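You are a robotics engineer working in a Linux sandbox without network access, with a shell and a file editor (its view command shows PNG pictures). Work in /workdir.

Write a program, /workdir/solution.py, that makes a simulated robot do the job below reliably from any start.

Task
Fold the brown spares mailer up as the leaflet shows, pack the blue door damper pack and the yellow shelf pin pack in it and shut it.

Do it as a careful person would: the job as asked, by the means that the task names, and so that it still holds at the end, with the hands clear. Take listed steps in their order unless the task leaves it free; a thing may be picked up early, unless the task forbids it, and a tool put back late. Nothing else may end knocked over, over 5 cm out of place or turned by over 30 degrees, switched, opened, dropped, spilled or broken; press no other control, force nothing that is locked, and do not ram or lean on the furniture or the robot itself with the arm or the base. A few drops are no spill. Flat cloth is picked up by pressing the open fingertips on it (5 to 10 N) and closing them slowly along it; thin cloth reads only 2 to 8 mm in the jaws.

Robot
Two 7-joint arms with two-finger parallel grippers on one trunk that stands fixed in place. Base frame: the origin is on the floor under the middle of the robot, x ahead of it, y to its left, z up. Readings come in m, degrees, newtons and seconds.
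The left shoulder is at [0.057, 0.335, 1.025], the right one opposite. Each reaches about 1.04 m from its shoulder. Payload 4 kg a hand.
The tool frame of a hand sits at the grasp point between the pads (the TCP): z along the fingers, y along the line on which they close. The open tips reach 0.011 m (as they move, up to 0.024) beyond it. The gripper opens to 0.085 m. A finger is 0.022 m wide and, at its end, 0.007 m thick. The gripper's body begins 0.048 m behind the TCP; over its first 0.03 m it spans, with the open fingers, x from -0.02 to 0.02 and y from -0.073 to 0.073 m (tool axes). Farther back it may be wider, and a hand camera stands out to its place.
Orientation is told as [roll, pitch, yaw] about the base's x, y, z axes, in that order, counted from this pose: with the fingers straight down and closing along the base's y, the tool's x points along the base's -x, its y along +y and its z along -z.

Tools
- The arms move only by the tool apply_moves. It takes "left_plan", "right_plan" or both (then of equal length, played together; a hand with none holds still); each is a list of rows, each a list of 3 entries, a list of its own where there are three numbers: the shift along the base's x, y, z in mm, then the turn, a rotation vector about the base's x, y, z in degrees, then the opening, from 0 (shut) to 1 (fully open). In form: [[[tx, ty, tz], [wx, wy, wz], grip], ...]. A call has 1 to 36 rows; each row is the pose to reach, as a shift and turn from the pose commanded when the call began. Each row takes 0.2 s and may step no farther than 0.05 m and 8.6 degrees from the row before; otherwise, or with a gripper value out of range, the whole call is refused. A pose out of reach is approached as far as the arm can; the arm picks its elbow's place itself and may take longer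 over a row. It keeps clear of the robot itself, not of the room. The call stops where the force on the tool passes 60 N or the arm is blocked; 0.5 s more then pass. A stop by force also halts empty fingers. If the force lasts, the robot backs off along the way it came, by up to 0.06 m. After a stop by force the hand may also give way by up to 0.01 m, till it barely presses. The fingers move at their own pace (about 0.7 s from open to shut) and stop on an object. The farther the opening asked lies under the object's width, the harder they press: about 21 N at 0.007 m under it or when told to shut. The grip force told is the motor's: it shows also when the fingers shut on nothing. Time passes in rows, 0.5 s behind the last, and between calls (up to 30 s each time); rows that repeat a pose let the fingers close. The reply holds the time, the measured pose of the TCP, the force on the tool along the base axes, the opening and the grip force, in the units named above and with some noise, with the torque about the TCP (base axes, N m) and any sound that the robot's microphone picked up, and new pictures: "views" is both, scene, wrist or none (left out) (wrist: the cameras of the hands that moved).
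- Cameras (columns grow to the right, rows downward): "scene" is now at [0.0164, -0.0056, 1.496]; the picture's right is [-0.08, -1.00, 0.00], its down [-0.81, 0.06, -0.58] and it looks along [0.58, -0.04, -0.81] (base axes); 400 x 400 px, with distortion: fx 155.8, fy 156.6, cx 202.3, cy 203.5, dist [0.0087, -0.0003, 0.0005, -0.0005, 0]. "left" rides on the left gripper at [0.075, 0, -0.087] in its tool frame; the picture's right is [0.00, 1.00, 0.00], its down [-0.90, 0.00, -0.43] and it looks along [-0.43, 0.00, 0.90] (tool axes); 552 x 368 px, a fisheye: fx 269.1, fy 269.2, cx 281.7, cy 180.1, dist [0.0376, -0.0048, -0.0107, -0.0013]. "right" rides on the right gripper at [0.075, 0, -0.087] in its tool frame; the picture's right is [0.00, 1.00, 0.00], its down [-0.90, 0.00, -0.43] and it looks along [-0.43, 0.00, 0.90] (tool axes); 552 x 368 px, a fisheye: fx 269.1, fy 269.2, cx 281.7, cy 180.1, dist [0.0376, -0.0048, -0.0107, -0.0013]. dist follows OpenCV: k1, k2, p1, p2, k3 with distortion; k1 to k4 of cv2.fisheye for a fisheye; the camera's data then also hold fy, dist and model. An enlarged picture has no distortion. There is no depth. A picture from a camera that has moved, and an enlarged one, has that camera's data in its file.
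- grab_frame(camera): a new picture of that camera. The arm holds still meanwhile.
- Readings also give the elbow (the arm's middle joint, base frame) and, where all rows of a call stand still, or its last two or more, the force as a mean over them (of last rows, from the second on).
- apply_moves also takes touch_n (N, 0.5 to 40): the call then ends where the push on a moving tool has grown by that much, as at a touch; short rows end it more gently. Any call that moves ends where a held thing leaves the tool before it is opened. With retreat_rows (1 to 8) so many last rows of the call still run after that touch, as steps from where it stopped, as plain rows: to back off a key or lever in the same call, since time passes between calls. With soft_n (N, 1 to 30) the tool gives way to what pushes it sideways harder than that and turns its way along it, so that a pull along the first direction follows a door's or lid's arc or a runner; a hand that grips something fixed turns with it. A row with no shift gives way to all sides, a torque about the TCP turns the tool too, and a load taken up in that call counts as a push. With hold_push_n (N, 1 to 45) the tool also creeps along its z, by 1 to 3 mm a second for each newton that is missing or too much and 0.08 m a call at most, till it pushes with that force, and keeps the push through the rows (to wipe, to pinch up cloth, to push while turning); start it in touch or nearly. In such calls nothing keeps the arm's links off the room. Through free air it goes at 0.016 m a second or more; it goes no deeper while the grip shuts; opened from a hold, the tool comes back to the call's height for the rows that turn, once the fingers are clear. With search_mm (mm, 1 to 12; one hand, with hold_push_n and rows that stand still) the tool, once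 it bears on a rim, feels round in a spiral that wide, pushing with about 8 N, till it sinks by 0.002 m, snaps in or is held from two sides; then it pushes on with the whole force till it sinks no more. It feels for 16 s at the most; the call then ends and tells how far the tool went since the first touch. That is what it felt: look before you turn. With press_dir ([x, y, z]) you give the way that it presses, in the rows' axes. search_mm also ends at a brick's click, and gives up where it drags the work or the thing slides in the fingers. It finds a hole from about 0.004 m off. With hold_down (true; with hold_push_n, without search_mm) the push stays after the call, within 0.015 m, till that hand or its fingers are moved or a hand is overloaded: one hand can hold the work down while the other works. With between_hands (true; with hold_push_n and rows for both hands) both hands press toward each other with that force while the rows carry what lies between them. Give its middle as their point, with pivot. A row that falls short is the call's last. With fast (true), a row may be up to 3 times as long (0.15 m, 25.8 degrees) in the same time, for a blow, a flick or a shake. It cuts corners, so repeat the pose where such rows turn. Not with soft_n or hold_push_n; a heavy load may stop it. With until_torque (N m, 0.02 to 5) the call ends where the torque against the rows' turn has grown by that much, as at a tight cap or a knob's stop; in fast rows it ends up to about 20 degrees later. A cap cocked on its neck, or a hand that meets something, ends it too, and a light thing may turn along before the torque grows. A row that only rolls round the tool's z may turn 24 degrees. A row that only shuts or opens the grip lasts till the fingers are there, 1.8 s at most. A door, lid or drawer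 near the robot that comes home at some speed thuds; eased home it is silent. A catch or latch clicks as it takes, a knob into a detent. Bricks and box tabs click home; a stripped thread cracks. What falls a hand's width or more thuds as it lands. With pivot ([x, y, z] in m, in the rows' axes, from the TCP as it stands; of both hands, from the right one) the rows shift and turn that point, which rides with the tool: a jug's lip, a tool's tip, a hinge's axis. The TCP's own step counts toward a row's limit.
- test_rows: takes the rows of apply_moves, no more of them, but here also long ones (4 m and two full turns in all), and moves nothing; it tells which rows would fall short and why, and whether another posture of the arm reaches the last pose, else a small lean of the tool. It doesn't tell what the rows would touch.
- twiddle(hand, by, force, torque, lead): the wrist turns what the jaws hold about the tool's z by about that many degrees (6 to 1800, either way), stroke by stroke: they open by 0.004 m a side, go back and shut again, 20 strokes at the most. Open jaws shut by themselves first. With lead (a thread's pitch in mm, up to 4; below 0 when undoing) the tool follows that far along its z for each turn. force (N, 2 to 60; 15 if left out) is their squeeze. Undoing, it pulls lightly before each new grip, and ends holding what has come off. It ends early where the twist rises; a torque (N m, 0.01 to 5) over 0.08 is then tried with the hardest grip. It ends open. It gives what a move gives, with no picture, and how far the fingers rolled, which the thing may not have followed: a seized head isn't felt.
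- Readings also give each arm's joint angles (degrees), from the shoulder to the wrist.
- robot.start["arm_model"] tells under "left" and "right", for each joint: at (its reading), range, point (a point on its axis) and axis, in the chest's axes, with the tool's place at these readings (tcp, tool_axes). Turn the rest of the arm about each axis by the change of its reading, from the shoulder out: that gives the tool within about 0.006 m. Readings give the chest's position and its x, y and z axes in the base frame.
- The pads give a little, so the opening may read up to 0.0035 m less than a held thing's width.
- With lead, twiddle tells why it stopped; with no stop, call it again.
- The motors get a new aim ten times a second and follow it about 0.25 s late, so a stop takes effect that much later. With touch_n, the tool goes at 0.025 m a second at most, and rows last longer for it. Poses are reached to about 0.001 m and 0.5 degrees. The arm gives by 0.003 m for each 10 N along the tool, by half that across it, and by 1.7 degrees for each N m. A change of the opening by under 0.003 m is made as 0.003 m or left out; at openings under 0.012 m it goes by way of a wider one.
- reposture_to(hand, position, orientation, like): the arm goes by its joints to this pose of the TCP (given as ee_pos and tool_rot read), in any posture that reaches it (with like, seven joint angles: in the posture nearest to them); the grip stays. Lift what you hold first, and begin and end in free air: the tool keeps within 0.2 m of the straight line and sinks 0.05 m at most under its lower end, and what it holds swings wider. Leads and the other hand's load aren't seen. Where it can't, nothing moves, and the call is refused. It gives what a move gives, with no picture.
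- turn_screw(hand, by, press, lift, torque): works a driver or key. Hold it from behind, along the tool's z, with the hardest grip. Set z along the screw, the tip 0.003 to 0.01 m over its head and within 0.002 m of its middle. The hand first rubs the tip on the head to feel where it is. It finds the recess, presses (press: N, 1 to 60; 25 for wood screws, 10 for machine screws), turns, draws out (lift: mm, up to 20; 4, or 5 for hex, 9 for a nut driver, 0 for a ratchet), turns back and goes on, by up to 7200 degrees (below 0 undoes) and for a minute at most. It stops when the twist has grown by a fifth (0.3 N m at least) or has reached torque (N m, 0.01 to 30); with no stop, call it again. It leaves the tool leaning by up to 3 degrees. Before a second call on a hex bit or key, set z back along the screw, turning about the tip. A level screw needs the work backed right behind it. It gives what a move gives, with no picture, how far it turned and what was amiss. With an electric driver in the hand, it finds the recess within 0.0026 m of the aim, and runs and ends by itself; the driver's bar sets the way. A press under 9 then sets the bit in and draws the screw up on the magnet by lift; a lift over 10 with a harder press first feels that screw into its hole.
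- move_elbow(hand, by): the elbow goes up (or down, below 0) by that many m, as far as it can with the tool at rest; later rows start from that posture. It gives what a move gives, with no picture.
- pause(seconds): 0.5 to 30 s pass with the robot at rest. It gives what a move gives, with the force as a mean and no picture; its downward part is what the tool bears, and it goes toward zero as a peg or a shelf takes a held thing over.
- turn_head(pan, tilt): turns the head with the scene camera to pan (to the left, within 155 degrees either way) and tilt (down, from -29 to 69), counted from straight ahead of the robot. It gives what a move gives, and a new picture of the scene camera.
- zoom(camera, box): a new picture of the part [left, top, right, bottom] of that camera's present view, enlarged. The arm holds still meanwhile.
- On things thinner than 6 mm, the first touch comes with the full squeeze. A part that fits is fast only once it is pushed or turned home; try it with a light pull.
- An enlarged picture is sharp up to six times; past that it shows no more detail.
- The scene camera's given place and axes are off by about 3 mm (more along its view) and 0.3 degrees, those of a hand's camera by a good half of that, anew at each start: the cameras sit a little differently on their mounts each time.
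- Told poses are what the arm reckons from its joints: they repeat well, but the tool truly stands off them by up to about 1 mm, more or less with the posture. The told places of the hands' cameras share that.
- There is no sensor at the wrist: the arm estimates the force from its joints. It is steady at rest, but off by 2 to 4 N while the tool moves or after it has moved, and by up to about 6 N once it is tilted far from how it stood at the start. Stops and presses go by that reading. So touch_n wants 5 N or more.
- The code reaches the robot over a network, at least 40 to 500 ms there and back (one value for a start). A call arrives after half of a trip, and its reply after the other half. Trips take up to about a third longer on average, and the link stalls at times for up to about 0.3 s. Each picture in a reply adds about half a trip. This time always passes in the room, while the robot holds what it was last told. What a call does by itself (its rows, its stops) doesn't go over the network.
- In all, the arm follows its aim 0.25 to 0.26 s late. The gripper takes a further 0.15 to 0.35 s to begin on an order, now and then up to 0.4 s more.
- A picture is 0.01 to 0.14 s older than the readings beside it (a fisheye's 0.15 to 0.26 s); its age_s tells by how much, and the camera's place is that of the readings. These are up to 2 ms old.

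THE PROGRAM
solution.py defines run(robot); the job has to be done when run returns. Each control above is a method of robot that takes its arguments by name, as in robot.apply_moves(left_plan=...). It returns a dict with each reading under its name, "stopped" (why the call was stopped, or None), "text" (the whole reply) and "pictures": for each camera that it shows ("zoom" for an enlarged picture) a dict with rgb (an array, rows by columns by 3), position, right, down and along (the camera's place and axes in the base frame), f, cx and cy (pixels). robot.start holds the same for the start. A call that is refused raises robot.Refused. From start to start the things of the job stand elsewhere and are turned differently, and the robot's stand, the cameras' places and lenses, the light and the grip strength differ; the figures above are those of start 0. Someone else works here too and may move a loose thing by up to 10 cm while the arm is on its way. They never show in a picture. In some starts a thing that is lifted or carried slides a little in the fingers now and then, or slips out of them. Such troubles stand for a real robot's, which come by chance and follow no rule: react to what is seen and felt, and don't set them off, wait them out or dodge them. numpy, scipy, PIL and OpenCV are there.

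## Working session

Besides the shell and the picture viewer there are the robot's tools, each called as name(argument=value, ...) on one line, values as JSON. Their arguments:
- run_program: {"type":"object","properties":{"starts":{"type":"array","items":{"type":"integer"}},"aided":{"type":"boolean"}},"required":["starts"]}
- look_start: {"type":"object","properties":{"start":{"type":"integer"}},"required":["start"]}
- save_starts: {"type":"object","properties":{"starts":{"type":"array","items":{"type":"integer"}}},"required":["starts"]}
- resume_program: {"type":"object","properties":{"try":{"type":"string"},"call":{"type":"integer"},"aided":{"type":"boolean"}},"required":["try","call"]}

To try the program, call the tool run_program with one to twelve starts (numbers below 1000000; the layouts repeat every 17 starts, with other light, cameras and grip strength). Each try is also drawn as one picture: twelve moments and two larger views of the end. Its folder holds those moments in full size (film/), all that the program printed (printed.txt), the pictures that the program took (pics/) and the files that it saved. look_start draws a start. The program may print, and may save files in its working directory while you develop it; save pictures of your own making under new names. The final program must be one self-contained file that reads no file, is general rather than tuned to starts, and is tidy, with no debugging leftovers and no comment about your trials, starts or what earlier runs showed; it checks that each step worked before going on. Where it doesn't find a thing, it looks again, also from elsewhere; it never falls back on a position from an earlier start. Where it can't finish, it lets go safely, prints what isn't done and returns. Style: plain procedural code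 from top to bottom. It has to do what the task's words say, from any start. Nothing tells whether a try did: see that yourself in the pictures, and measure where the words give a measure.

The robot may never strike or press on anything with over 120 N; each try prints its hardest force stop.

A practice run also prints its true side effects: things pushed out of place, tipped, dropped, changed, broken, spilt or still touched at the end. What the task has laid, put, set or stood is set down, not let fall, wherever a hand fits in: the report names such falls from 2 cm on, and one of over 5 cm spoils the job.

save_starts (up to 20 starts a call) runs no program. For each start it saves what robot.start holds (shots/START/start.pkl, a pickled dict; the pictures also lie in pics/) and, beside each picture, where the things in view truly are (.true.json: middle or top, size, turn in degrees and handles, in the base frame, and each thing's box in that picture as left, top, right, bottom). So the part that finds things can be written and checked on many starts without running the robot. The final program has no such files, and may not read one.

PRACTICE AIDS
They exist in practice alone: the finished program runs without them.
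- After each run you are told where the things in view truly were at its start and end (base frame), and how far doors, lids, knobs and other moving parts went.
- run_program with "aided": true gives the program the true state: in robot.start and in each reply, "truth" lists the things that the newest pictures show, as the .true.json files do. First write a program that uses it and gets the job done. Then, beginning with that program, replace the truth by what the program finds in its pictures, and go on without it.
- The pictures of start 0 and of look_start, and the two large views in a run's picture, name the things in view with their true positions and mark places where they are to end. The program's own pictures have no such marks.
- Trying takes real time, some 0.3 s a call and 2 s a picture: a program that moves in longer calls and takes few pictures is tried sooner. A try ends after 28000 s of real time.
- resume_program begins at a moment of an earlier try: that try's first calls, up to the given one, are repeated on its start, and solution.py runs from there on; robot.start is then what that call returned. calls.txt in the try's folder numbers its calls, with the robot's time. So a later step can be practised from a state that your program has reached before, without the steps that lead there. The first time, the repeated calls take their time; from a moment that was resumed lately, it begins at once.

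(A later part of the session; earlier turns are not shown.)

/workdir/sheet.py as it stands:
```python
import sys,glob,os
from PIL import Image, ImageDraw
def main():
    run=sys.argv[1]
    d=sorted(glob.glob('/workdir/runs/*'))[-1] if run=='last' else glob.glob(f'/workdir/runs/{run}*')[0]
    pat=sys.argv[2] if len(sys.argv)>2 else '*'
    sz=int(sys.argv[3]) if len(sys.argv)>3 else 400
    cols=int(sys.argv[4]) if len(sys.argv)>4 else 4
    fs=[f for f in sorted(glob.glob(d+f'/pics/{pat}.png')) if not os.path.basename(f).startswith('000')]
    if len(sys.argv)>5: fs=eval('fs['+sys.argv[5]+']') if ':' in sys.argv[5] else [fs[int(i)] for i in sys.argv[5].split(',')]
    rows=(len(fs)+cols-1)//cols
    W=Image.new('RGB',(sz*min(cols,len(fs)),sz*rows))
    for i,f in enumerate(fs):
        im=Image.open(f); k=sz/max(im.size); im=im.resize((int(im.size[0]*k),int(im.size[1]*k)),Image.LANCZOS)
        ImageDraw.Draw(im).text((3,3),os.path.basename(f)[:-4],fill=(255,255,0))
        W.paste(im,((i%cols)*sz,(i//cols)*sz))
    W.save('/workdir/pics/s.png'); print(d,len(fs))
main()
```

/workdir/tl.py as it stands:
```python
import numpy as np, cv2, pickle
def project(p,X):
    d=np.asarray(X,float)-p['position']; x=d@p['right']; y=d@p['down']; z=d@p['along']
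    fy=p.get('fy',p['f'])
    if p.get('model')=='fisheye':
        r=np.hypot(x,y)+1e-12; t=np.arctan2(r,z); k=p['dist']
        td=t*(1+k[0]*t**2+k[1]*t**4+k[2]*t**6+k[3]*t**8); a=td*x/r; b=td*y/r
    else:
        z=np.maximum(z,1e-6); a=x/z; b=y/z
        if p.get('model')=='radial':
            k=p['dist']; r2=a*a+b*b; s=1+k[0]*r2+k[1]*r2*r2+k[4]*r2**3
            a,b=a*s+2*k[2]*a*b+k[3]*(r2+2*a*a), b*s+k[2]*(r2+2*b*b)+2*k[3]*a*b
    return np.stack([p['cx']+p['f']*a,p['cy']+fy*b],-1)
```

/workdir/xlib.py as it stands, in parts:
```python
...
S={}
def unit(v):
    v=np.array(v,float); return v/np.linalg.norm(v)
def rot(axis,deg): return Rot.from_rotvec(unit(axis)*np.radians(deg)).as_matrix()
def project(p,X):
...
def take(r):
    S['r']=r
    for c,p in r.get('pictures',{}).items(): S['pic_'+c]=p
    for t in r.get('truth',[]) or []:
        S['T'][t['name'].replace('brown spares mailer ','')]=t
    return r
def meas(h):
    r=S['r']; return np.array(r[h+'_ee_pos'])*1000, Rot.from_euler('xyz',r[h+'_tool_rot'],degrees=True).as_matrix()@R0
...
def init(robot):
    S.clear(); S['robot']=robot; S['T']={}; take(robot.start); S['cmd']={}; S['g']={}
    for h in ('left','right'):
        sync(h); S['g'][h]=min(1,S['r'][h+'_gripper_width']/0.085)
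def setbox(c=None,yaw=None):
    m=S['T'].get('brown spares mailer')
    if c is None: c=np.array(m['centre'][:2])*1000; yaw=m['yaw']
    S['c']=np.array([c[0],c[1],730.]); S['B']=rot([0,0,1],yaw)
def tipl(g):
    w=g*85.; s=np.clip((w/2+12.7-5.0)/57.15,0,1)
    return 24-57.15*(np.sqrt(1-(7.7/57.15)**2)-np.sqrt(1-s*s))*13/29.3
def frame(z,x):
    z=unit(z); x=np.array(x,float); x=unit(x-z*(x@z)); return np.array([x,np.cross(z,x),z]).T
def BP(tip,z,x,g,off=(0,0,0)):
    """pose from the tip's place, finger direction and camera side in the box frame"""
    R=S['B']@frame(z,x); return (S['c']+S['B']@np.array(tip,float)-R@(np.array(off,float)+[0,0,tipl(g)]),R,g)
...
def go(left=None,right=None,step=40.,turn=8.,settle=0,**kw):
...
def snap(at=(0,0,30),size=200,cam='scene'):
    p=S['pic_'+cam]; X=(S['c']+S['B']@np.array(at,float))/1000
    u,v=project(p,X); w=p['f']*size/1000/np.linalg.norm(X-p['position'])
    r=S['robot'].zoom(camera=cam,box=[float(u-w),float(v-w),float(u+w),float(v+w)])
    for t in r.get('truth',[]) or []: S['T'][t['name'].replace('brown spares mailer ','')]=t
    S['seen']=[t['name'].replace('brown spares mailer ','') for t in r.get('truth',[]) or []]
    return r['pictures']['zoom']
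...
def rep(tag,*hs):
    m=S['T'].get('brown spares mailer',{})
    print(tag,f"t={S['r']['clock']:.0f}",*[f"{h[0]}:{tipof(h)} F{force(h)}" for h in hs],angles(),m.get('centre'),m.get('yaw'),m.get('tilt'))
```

View /workdir/pics/s.png

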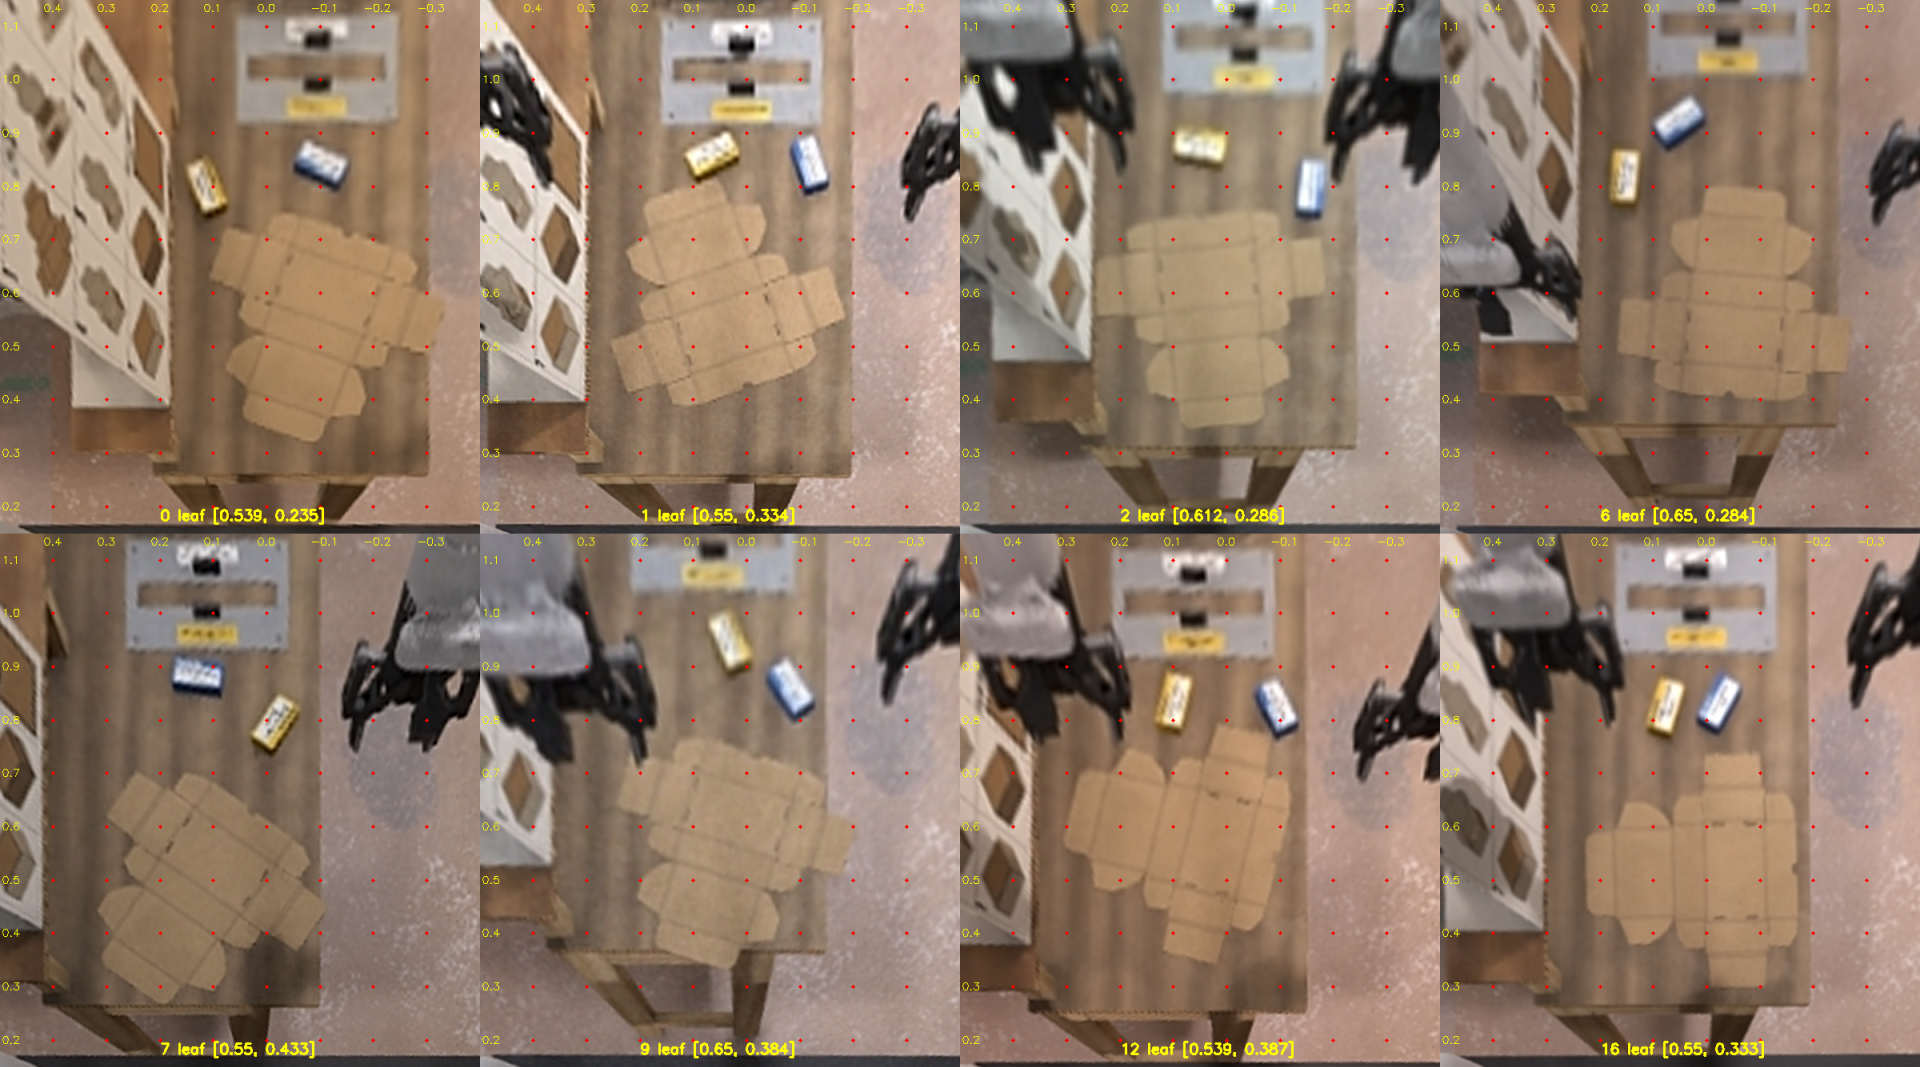

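```bash
cd /workdir
tail -3 runs/011_start16/calls.txt
cat > e2.py <<'E'
def lean(a,s=1): a=np.radians(a); return [0,s*np.sin(a),-np.cos(a)]
def now(n): return S['T'][n]['now']
def run(robot):
    init(robot); S['vl']=400
    t0=time.time()
    take(robot.grab_frame(camera='scene')); setbox()
    zl=lean(40,-1); X=[0,-1,0]; c=(-11,0,0)
    def arc(t,r): t=np.radians(t); return [0,-56.4-r*np.cos(t)-1.5*np.sin(t),1.5+r*np.sin(t)-1.5*np.cos(t)]
    def to(*ts): go(right=[BP(arc(t,48),lean(30),X,1,c) for t in ts],step=15); rep(f'to {ts[-1]} {now("front wall")}','right')
    to(50); to(80,100,120,135); take(robot.pause(seconds=10)); to(100,70,50)
    to(80,100,120,135,150); to(160); to(170); to(180);  snap((0,-30,30)); to(150,130,100,70,50)
    snap((0,-30,30))
    th=np.radians(now('front wall')); u=np.array([0,-np.cos(th),np.sin(th)]); n=np.array([0,np.sin(th),np.cos(th)]); ex=np.array([-1.,0,0])
    H=np.array([-90,-56.4,1.5])
    def ear(ph,g,h=22,r=34,extra=0):
        ph=np.radians(ph); e=ex*np.cos(ph)+n*np.sin(ph); m=ex*np.sin(ph)-n*np.cos(ph)
        q=H+h*u+r*e+(1.5+extra+11*abs(m@ex)+3.5*abs(m@n))*m
        return BP(q-n*(g*42.5+3.5),-u,[-1,0,0],g)
    go(right=[BP([0,-130,100],lean(30),X,.6),ear(0,.6,90,extra=8),ear(0,.6,extra=8)]); rep('ear0','right')
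    for ps in ((0,20,40),(60,80),(100,120),(135,150)):
        go(right=[ear(p,.6) for p in ps],step=15); rep(f'ear{ps[-1]}','right')
    snap((-60,-30,30),150)
    def pin(g): return BP(H+22*u-34*ex,-u,[-1,0,0],g)
    go(right=[pin(.4),pin(.2),pin(0.),pin(0.),pin(0.)]); rep(f'pinch {S["r"]["right_gripper_width"]}','right')
    snap((-60,-30,30),150)
    go(right=[pin(.5),BP(H+22*u-34*ex+10*n,-u,[-1,0,0],1),BP(H+100*u-34*ex+10*n,-u,[-1,0,0],1)],step=15); rep(f'off','right')
    snap((-60,-30,30),150)
    print(time.time()-t0)
E
cat xlib.py e2.py > solution.py
```

```text
33 92.5 s pause
34 103.4 s pause
35 103.8 s zoom
```

resume_program(try="011_start16", call=32, aided=true)

```text
start 16: the program ran to its end; ended at 125 s after 22 calls; force stops 0; side effects: spares box is still touched; picture: runs/012_start16/film.png
truly, at the start (base frame, m): brown spares mailer middle [0.507, -0.06, 0.731], turned 1.0 degrees; blue door damper pack middle [0.81, -0.031, 0.738], turned -29.0 degrees; brown spares mailer inside top [0.507, -0.056, 0.733], turned 1.0 degrees; yellow shelf pin pack middle [0.802, 0.067, 0.738], turned -17.0 degrees; mailer leaflet middle [0.55, 0.333, 0.987], turned 0.0 degrees; brown spares mailer tuck flap middle [0.502, 0.191, 0.731], turned to -0.0 degrees (shut 90.0, open 0.0); brown spares mailer lid middle [0.504, 0.111, 0.731], turned to -0.0 degrees (shut 90.0, open 0.0); brown spares mailer right lid wing middle [0.607, 0.114, 0.731], turned to 0.0 degrees (shut 90.0, open 0.0); brown spares mailer left lid wing middle [0.4, 0.109, 0.731], turned to 0.0 degrees (shut 90.0, open 0.0); brown spares mailer back wall middle [0.505, 0.027, 0.731], turned to -0.0 degrees (shut 90.0, open 0.0); brown spares mailer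 front wall middle [0.509, -0.145, 0.731], turned to 0.0 degrees (shut 90.0, open 0.0); brown spares mailer right back ear middle [0.62, 0.027, 0.731], turned to 0.0 degrees (shut 90.0, open 0.0); brown spares mailer left back ear middle [0.391, 0.023, 0.731], turned to 0.0 degrees (shut 90.0, open 0.0); brown spares mailer left front ear middle [0.394, -0.147, 0.731], turned to -0.0 degrees (shut 90.0, open 0.0); brown spares mailer right front ear middle [0.624, -0.142, 0.731], turned to -0.0 degrees (shut 90.0, open 0.0); brown spares mailer left outer wall middle [0.384, -0.062, 0.731], turned to -0.0 degrees (shut 90.0, open 0.0)
truly, at the end (base frame, m): brown spares mailer middle [0.51, -0.115, 0.731], turned 2.0 degrees; blue door damper pack middle [0.81, -0.031, 0.738], turned -29.0 degrees; brown spares mailer inside top [0.51, -0.111, 0.733], turned 2.0 degrees; yellow shelf pin pack middle [0.802, 0.067, 0.738], turned -17.0 degrees; brown spares mailer back wall middle [0.507, -0.029, 0.732], turned to 0.0 degrees (shut 90.0, open 0.0); brown spares mailer front wall middle [0.512, -0.171, 0.761], turned to 90.7 degrees (shut 90.0, open 0.0); brown spares mailer left front ear middle [0.402, -0.189, 0.76], turned to -34.1 degrees (shut 90.0, open 0.0); brown spares mailer right back ear middle [0.622, -0.027, 0.732], turned to 0.0 degrees (shut 90.0, open 0.0); brown spares mailer left back ear middle [0.393, -0.035, 0.732], turned to 0.0 degrees (shut 90.0, open 0.0); brown spares mailer right outer wall middle [0.633, -0.111, 0.732], turned to 0.0 degrees (shut 90.0, open 0.0); brown spares mailer left outer wall middle [0.388, -0.12, 0.732], turned to 0.0 degrees (shut 90.0, open 0.0); brown spares mailer lid middle [0.505, 0.055, 0.732], turned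 to -0.0 degrees (shut 90.0, open 0.0); brown spares mailer left wall top middle [0.355, -0.121, 0.732], turned to -0.0 degrees (shut 90.0, open 0.0); brown spares mailer right front ear middle [0.622, -0.183, 0.76], turned to -38.9 degrees (shut 90.0, open 0.0); brown spares mailer right wall top middle [0.666, -0.11, 0.732], turned to -0.0 degrees (shut 90.0, open 0.0); brown spares mailer left lid wing middle [0.401, 0.052, 0.732], turned to 0.0 degrees (shut 90.0, open 0.0)
truly, parts that move: brown spares mailer tuck flap turns from 90 (shut) to 0 (open) degrees: -0 at the start, -0 to -0 on the way, -0 at the end; brown spares mailer lid turns from 90 (shut) to 0 (open) degrees: -0 at the start, -0 to -0 on the way, -0 at the end; brown spares mailer right lid wing turns from 90 (shut) to 0 (open) degrees: 0 at the start, 0 to 0 on the way, 0 at the end; brown spares mailer left lid wing turns from 90 (shut) to 0 (open) degrees: 0 at the start, 0 to 0 on the way, 0 at the end; brown spares mailer back wall turns from 90 (shut) to 0 (open) degrees: -0 at the start, -0 to 0.4 on the way, 0 at the end; brown spares mailer front wall turns from 90 (shut) to 0 (open) degrees: 0 at the start, 0 to 161.1 on the way, 90.7 at the end; brown spares mailer right back ear turns from 90 (shut) to 0 (open) degrees: 0 at the start, 0 to 0 on the way, 0 at the end; brown spares mailer left back ear turns from 90 (shut) to 0 (open) degrees: 0 at the start, 0 to 0 on the way, 0 at the end
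to 50 74.7 t=84 r:[ -0.3 -97.8  31.6] F[-1.3  0.6  0.1] FW=75 LFE=-6 RFE=-6 [0.51, -0.115, 0.731] 2.0 0
to 135 134.8 t=86 r:[  0.  -33.2  31.1] F[-0.9 -1.5  2.8] FW=135 LFE=-6 RFE=-6 [0.51, -0.115, 0.731] 2.0 0
to 50 76.5 t=99 r:[  0.1 -97.3  31.8] F[-2.3  0.1  1.2] FW=76 LFE=-6 RFE=-6 [0.51, -0.115, 0.731] 2.0 0
to 150 143.1 t=101 r:[  0.6 -28.5  25.6] F[-2.5 -7.7 10.6] FW=143 LFE=-16 RFE=-16 [0.51, -0.115, 0.731] 2.0 0
to 160 148.3 t=102 r:[  0.8 -25.8  21.8] F[-3.8 -9.3 17.1] FW=148 LFE=-30 RFE=-30 [0.51, -0.115, 0.731] 2.0 0
to 170 154.7 t=104 r:[  1.3 -23.6  18.3] F[ -7.3 -10.2  26.5] FW=155 LFE=-54 RFE=-54 [0.51, -0.115, 0.731] 2.0 0
to 180 161.1 t=105 r:[  1.4 -22.5  15.9] F[ -9.1 -10.8  38.2] FW=161 LFE=-78 RFE=-78 [0.51, -0.115, 0.731] 2.0 0
to 50 90.7 t=108 r:[  0.  -97.8  31.7] F[-2.6  1.2  0.4] FW=91 LFE=-39 RFE=-39 [0.51, -0.115, 0.731] 2.0 0
ear0 t=113 r:[-124.6  -98.8   23.2] F[-0.4  0.6  0.7] FW=91 LFE=-39 RFE=-39 [0.51, -0.115, 0.731] 2.0 0
ear40 t=114 r:[-123.9  -71.4   23.2] F[0.7 0.8 0.9] FW=91 LFE=-39 RFE=-39 [0.51, -0.115, 0.731] 2.0 0
ear80 t=116 r:[-109.2  -53.5   23.2] F[-0.2  0.2  1.6] FW=91 LFE=-34 RFE=-39 [0.511, -0.115, 0.731] 2.0 0
ear120 t=117 r:[-83.5 -49.5  23.5] F[ 0.1 -0.7  0.6] FW=91 LFE=-34 RFE=-39 [0.511, -0.115, 0.731] 2.0 0
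ear150 t=118 r:[-65.6 -59.4  23.4] F[0.5 1.  0.5] FW=91 LFE=-34 RFE=-39 [0.511, -0.115, 0.731] 2.0 0
pinch 0.0028 t=121 r:[-55.7 -56.2  22.7] F[ 3.1 -2.6  1.3] FW=91 LFE=-34 RFE=-39 [0.511, -0.115, 0.731] 2.0 0
off t=124 r:[-56.1 -44.6 101.2] F[ 0.7 -0.5 -0.1] FW=91 LFE=-34 RFE=-39 [0.51, -0.115, 0.731] 2.0 0
119.64262294769287
```

```bash
cd /workdir; python3 sheet.py last '*zoom' 400 5
```

```text
/workdir/runs/012_start16 5
```

View /workdir/pics/s.png

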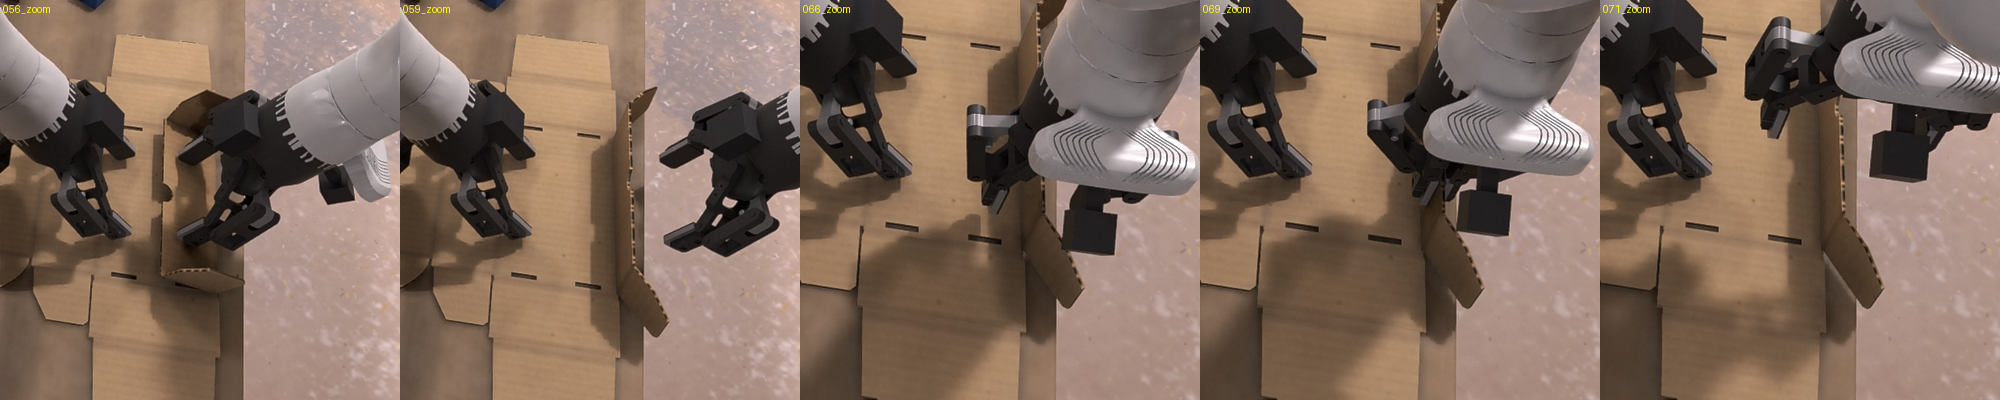

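```bash
cd /workdir
cat > e2.py <<'E'
def run(robot):
    init(robot); S['vl']=400
    t0=time.time(); setbox()
    D=[0,0,-1]
    def W(p,yaw,g,z=D): 
        R=frame(z,rot([0,0,1],yaw)@[-1,0,0]); return (np.array(p,float)-R[:,2]*tipl(g),R,g)
    out=[]
    # hand outline, seen by the head
    for x,g in (([1,0,1],1),([0,-1,0],1),([0,-1,0],0.5),([0,-1,0],0)):
        R=frame([0,1,0] if x[1]==0 else [0.7,0,0.7*-1],x)
        if x[1]==0: R=frame([0,1,0],[0.6,0,0.8])
        break
    v=unit([0.55,-0.2,-0.45]); 
    for yaw,g in ((-110,1),(-20,1),(-20,.5),(-20,0)):
        go(right=[W([520,-200,950],yaw,g)],settle=3)
        if not out: take(robot.turn_head(pan=-20,tilt=40))
        p=S['pic_scene']; P,R=meas('right'); X=(P-R[:,2]*80)/1000; u,v=project(p,X); w=p['f']*0.13/np.linalg.norm(X-p['position'])
        out.append((robot.zoom(camera='scene',box=[u-w,v-w,u+w,v+w])['pictures']['zoom'],P,R,g))
        print(S['r']['right_joint angles'],S['r']['right_gripper_width'])
    pickle.dump(out,open('hand.pkl','wb'))
    c=S['c']
    go(right=[W(c+[0,0,100],-90,1),W(c+[0,0,8],-90,1)]); go(right=[W(c+[0,0,-2],-90,1)],step=4); rep('press','right')
    c2=c+[-50,-60,0]
    go(right=[W(c2+[0,0,-2],-90,1)],step=15); rep('drag','right')
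    go(right=[W(c2+[0,0,-2],-150,1)],turn=5); rep('twist-60','right'); print(S['r']['right_ft_torque'])
    go(right=[W(c2+[0,0,-2],-90,1)],turn=8); rep('twist+60','right'); print(S['r']['right_ft_torque'])
    go(right=[W(c2+[0,0,100],-90,1)]); rep('up','right')
    print(time.time()-t0)
E
cat xlib.py e2.py > solution.py
```

```text
(no output)
```

run_program(starts=[6], aided=true)

```text
start 6: the program ran to its end; ended at 30 s after 15 calls; force stops 0; side effects: none; picture: runs/013_start6/film.png
truly, at the start (base frame, m): brown spares mailer middle [0.524, -0.053, 0.731], turned -95.0 degrees; blue door damper pack middle [0.915, 0.051, 0.738], turned 126.0 degrees; brown spares mailer inside top [0.527, -0.053, 0.733], turned -95.0 degrees; yellow shelf pin pack middle [0.811, 0.151, 0.738], turned -5.0 degrees; brown spares mailer right inner wall middle [0.509, -0.24, 0.731], turned to -0.0 degrees (shut 90.0, open 0.0); mailer leaflet middle [0.65, 0.284, 0.987], turned 0.0 degrees; brown spares mailer right wall top middle [0.511, -0.208, 0.731], turned to -0.0 degrees (shut 90.0, open 0.0); brown spares mailer right outer wall middle [0.514, -0.175, 0.731], turned to -0.0 degrees (shut 90.0, open 0.0); brown spares mailer right back ear middle [0.599, -0.174, 0.731], turned to 0.0 degrees (shut 90.0, open 0.0); brown spares mailer right front ear middle [0.43, -0.161, 0.731], turned to -0.0 degrees (shut 90.0, open 0.0); brown spares mailer left front ear middle [0.448, 0.068, 0.731], turned to -0.0 degrees (shut 90.0, open 0.0); brown spares mailer left inner wall middle [0.538, 0.135, 0.731], turned to 0.0 degrees (shut 90.0, open 0.0); brown spares mailer left wall top middle [0.536, 0.103, 0.731], turned to 0.0 degrees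 (shut 90.0, open 0.0); brown spares mailer right lid wing middle [0.686, -0.17, 0.731], turned to 0.0 degrees (shut 90.0, open 0.0); brown spares mailer left outer wall middle [0.533, 0.07, 0.731], turned to -0.0 degrees (shut 90.0, open 0.0); brown spares mailer back wall middle [0.609, -0.06, 0.731], turned to -0.0 degrees (shut 90.0, open 0.0)
truly, at the end (base frame, m): brown spares mailer middle [0.488, -0.102, 0.732], turned -94.0 degrees; blue door damper pack middle [0.915, 0.051, 0.738], turned 126.0 degrees; brown spares mailer inside top [0.492, -0.102, 0.733], turned -94.0 degrees; yellow shelf pin pack middle [0.811, 0.151, 0.738], turned -5.0 degrees; brown spares mailer front wall middle [0.402, -0.096, 0.732], turned to 0.0 degrees (shut 90.0, open 0.0); brown spares mailer back wall middle [0.574, -0.107, 0.731], turned to -0.0 degrees (shut 90.0, open 0.0); brown spares mailer right outer wall middle [0.48, -0.224, 0.732], turned to 0.0 degrees (shut 90.0, open 0.0); brown spares mailer right front ear middle [0.396, -0.211, 0.732], turned to 0.0 degrees (shut 90.0, open 0.0); brown spares mailer left outer wall middle [0.496, 0.021, 0.732], turned to 0.0 degrees (shut 90.0, open 0.0); brown spares mailer right back ear middle [0.565, -0.222, 0.732], turned to 0.0 degrees (shut 90.0, open 0.0); brown spares mailer right wall top middle [0.477, -0.257, 0.732], turned to -0.0 degrees (shut 90.0, open 0.0); brown spares mailer left front ear middle [0.411, 0.018, 0.732], turned to 0.0 degrees (shut 90.0, open 0.0); brown spares mailer left back ear middle [0.58, 0.007, 0.732], turned to 0.0 degrees (shut 90.0, open 0.0); brown spares mailer left wall top middle [0.498, 0.054, 0.732], turned to 0.0 degrees (shut 90.0, open 0.0); brown spares mailer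 right inner wall middle [0.475, -0.289, 0.732], turned to -0.0 degrees (shut 90.0, open 0.0); brown spares mailer lid middle [0.658, -0.113, 0.732], turned to 0.0 degrees (shut 90.0, open 0.0)
truly, parts that move: brown spares mailer right inner wall turns from 90 (shut) to 0 (open) degrees: -0 at the start, -0 to -0 on the way, -0 at the end; brown spares mailer right wall top turns from 90 (shut) to 0 (open) degrees: -0 at the start, -0 to -0 on the way, -0 at the end; brown spares mailer right outer wall turns from 90 (shut) to 0 (open) degrees: -0 at the start, -0 to -0 on the way, 0 at the end; brown spares mailer right back ear turns from 90 (shut) to 0 (open) degrees: 0 at the start, 0 to 0 on the way, 0 at the end; brown spares mailer right front ear turns from 90 (shut) to 0 (open) degrees: -0 at the start, -0 to -0 on the way, 0 at the end; brown spares mailer left front ear turns from 90 (shut) to 0 (open) degrees: -0 at the start, -0 to -0 on the way, 0 at the end; brown spares mailer left inner wall turns from 90 (shut) to 0 (open) degrees: 0 at the start, 0 to 0 on the way, -0 at the end; brown spares mailer left wall top turns from 90 (shut) to 0 (open) degrees: 0 at the start, 0 to 0 on the way, 0 at the end
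[-1.9, 29.9, -27.6, 86.5, 14.5, 67.1, 41.9] 0.0851
[-14.5, 36.4, -50.9, 85.9, 28.8, 71.5, 119.8] 0.0851
[-14.6, 35.7, -51.2, 84.9, 28.2, 72.9, 120.3] 0.0425
[-14.6, 35.6, -51.3, 84.5, 28.0, 73.4, 120.5] 0.0
press t=20 r:[-0.3  0.3  2.4] F[ 2.6 -3.4 10.6]  [0.524, -0.053, 0.731] -95.0 0
drag t=23 r:[ 61.2 -42.7   2.6] F[-3.2  0.6  4.9]  [0.494, -0.092, 0.731] -94.0 0
twist-60 t=26 r:[ 62.9 -42.3   2.4] F[-0.   1.5  7.9]  [0.489, -0.096, 0.731] -95.0 0
[0.18, -0.15, 0.21]
twist+60 t=28 r:[ 63.8 -42.8   2.2] F[ 0.2 -0.8  7.5]  [0.488, -0.102, 0.731] -94.0 0
[0.04, -0.18, -0.06]
up t=30 r:[ 64.6 -44.4 100.1] F[ 0.1 -0.8 -0.4]  [0.488, -0.102, 0.732] -94.0 0
70.16699051856995
```

```bash
cd /workdir; python3 - <<'E'
import sys; sys.path.insert(0,'/workdir')
from tl import *
import glob
out=pickle.load(open(sorted(glob.glob('/workdir/runs/*/hand.pkl'))[-1],'rb'))
ims=[]
for i,(p,P,R,g) in enumerate(out):
    A,Z=np.meshgrid(np.arange(-120,120,0.5),np.arange(-230,40,0.5))
    ax=R[:,0] if i==0 else R[:,1]
    uv=project(p,(P+A[...,None]*ax+Z[...,None]*R[:,2])/1000).astype(np.float32)
    im=cv2.remap(p['rgb'],uv[...,0],uv[...,1],cv2.INTER_CUBIC); im=(255*(im/255.)**0.6).astype(np.uint8)
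    for a in range(-100,120,20):
        cv2.putText(im,str(a),((a+120)*2-12,535),0,0.35,(255,0,0),1)
        for z in range(-220,40,20): cv2.circle(im,((a+120)*2,(z+230)*2),1,(255,0,0),-1)
    for z in range(-220,40,20): cv2.putText(im,str(z),(0,(z+230)*2+4),0,0.35,(255,0,0),1)
    ims.append(im)
cv2.imwrite('/workdir/pics/s.png',np.hstack(ims)[...,::-1])
E
```

```text
(no output)
```

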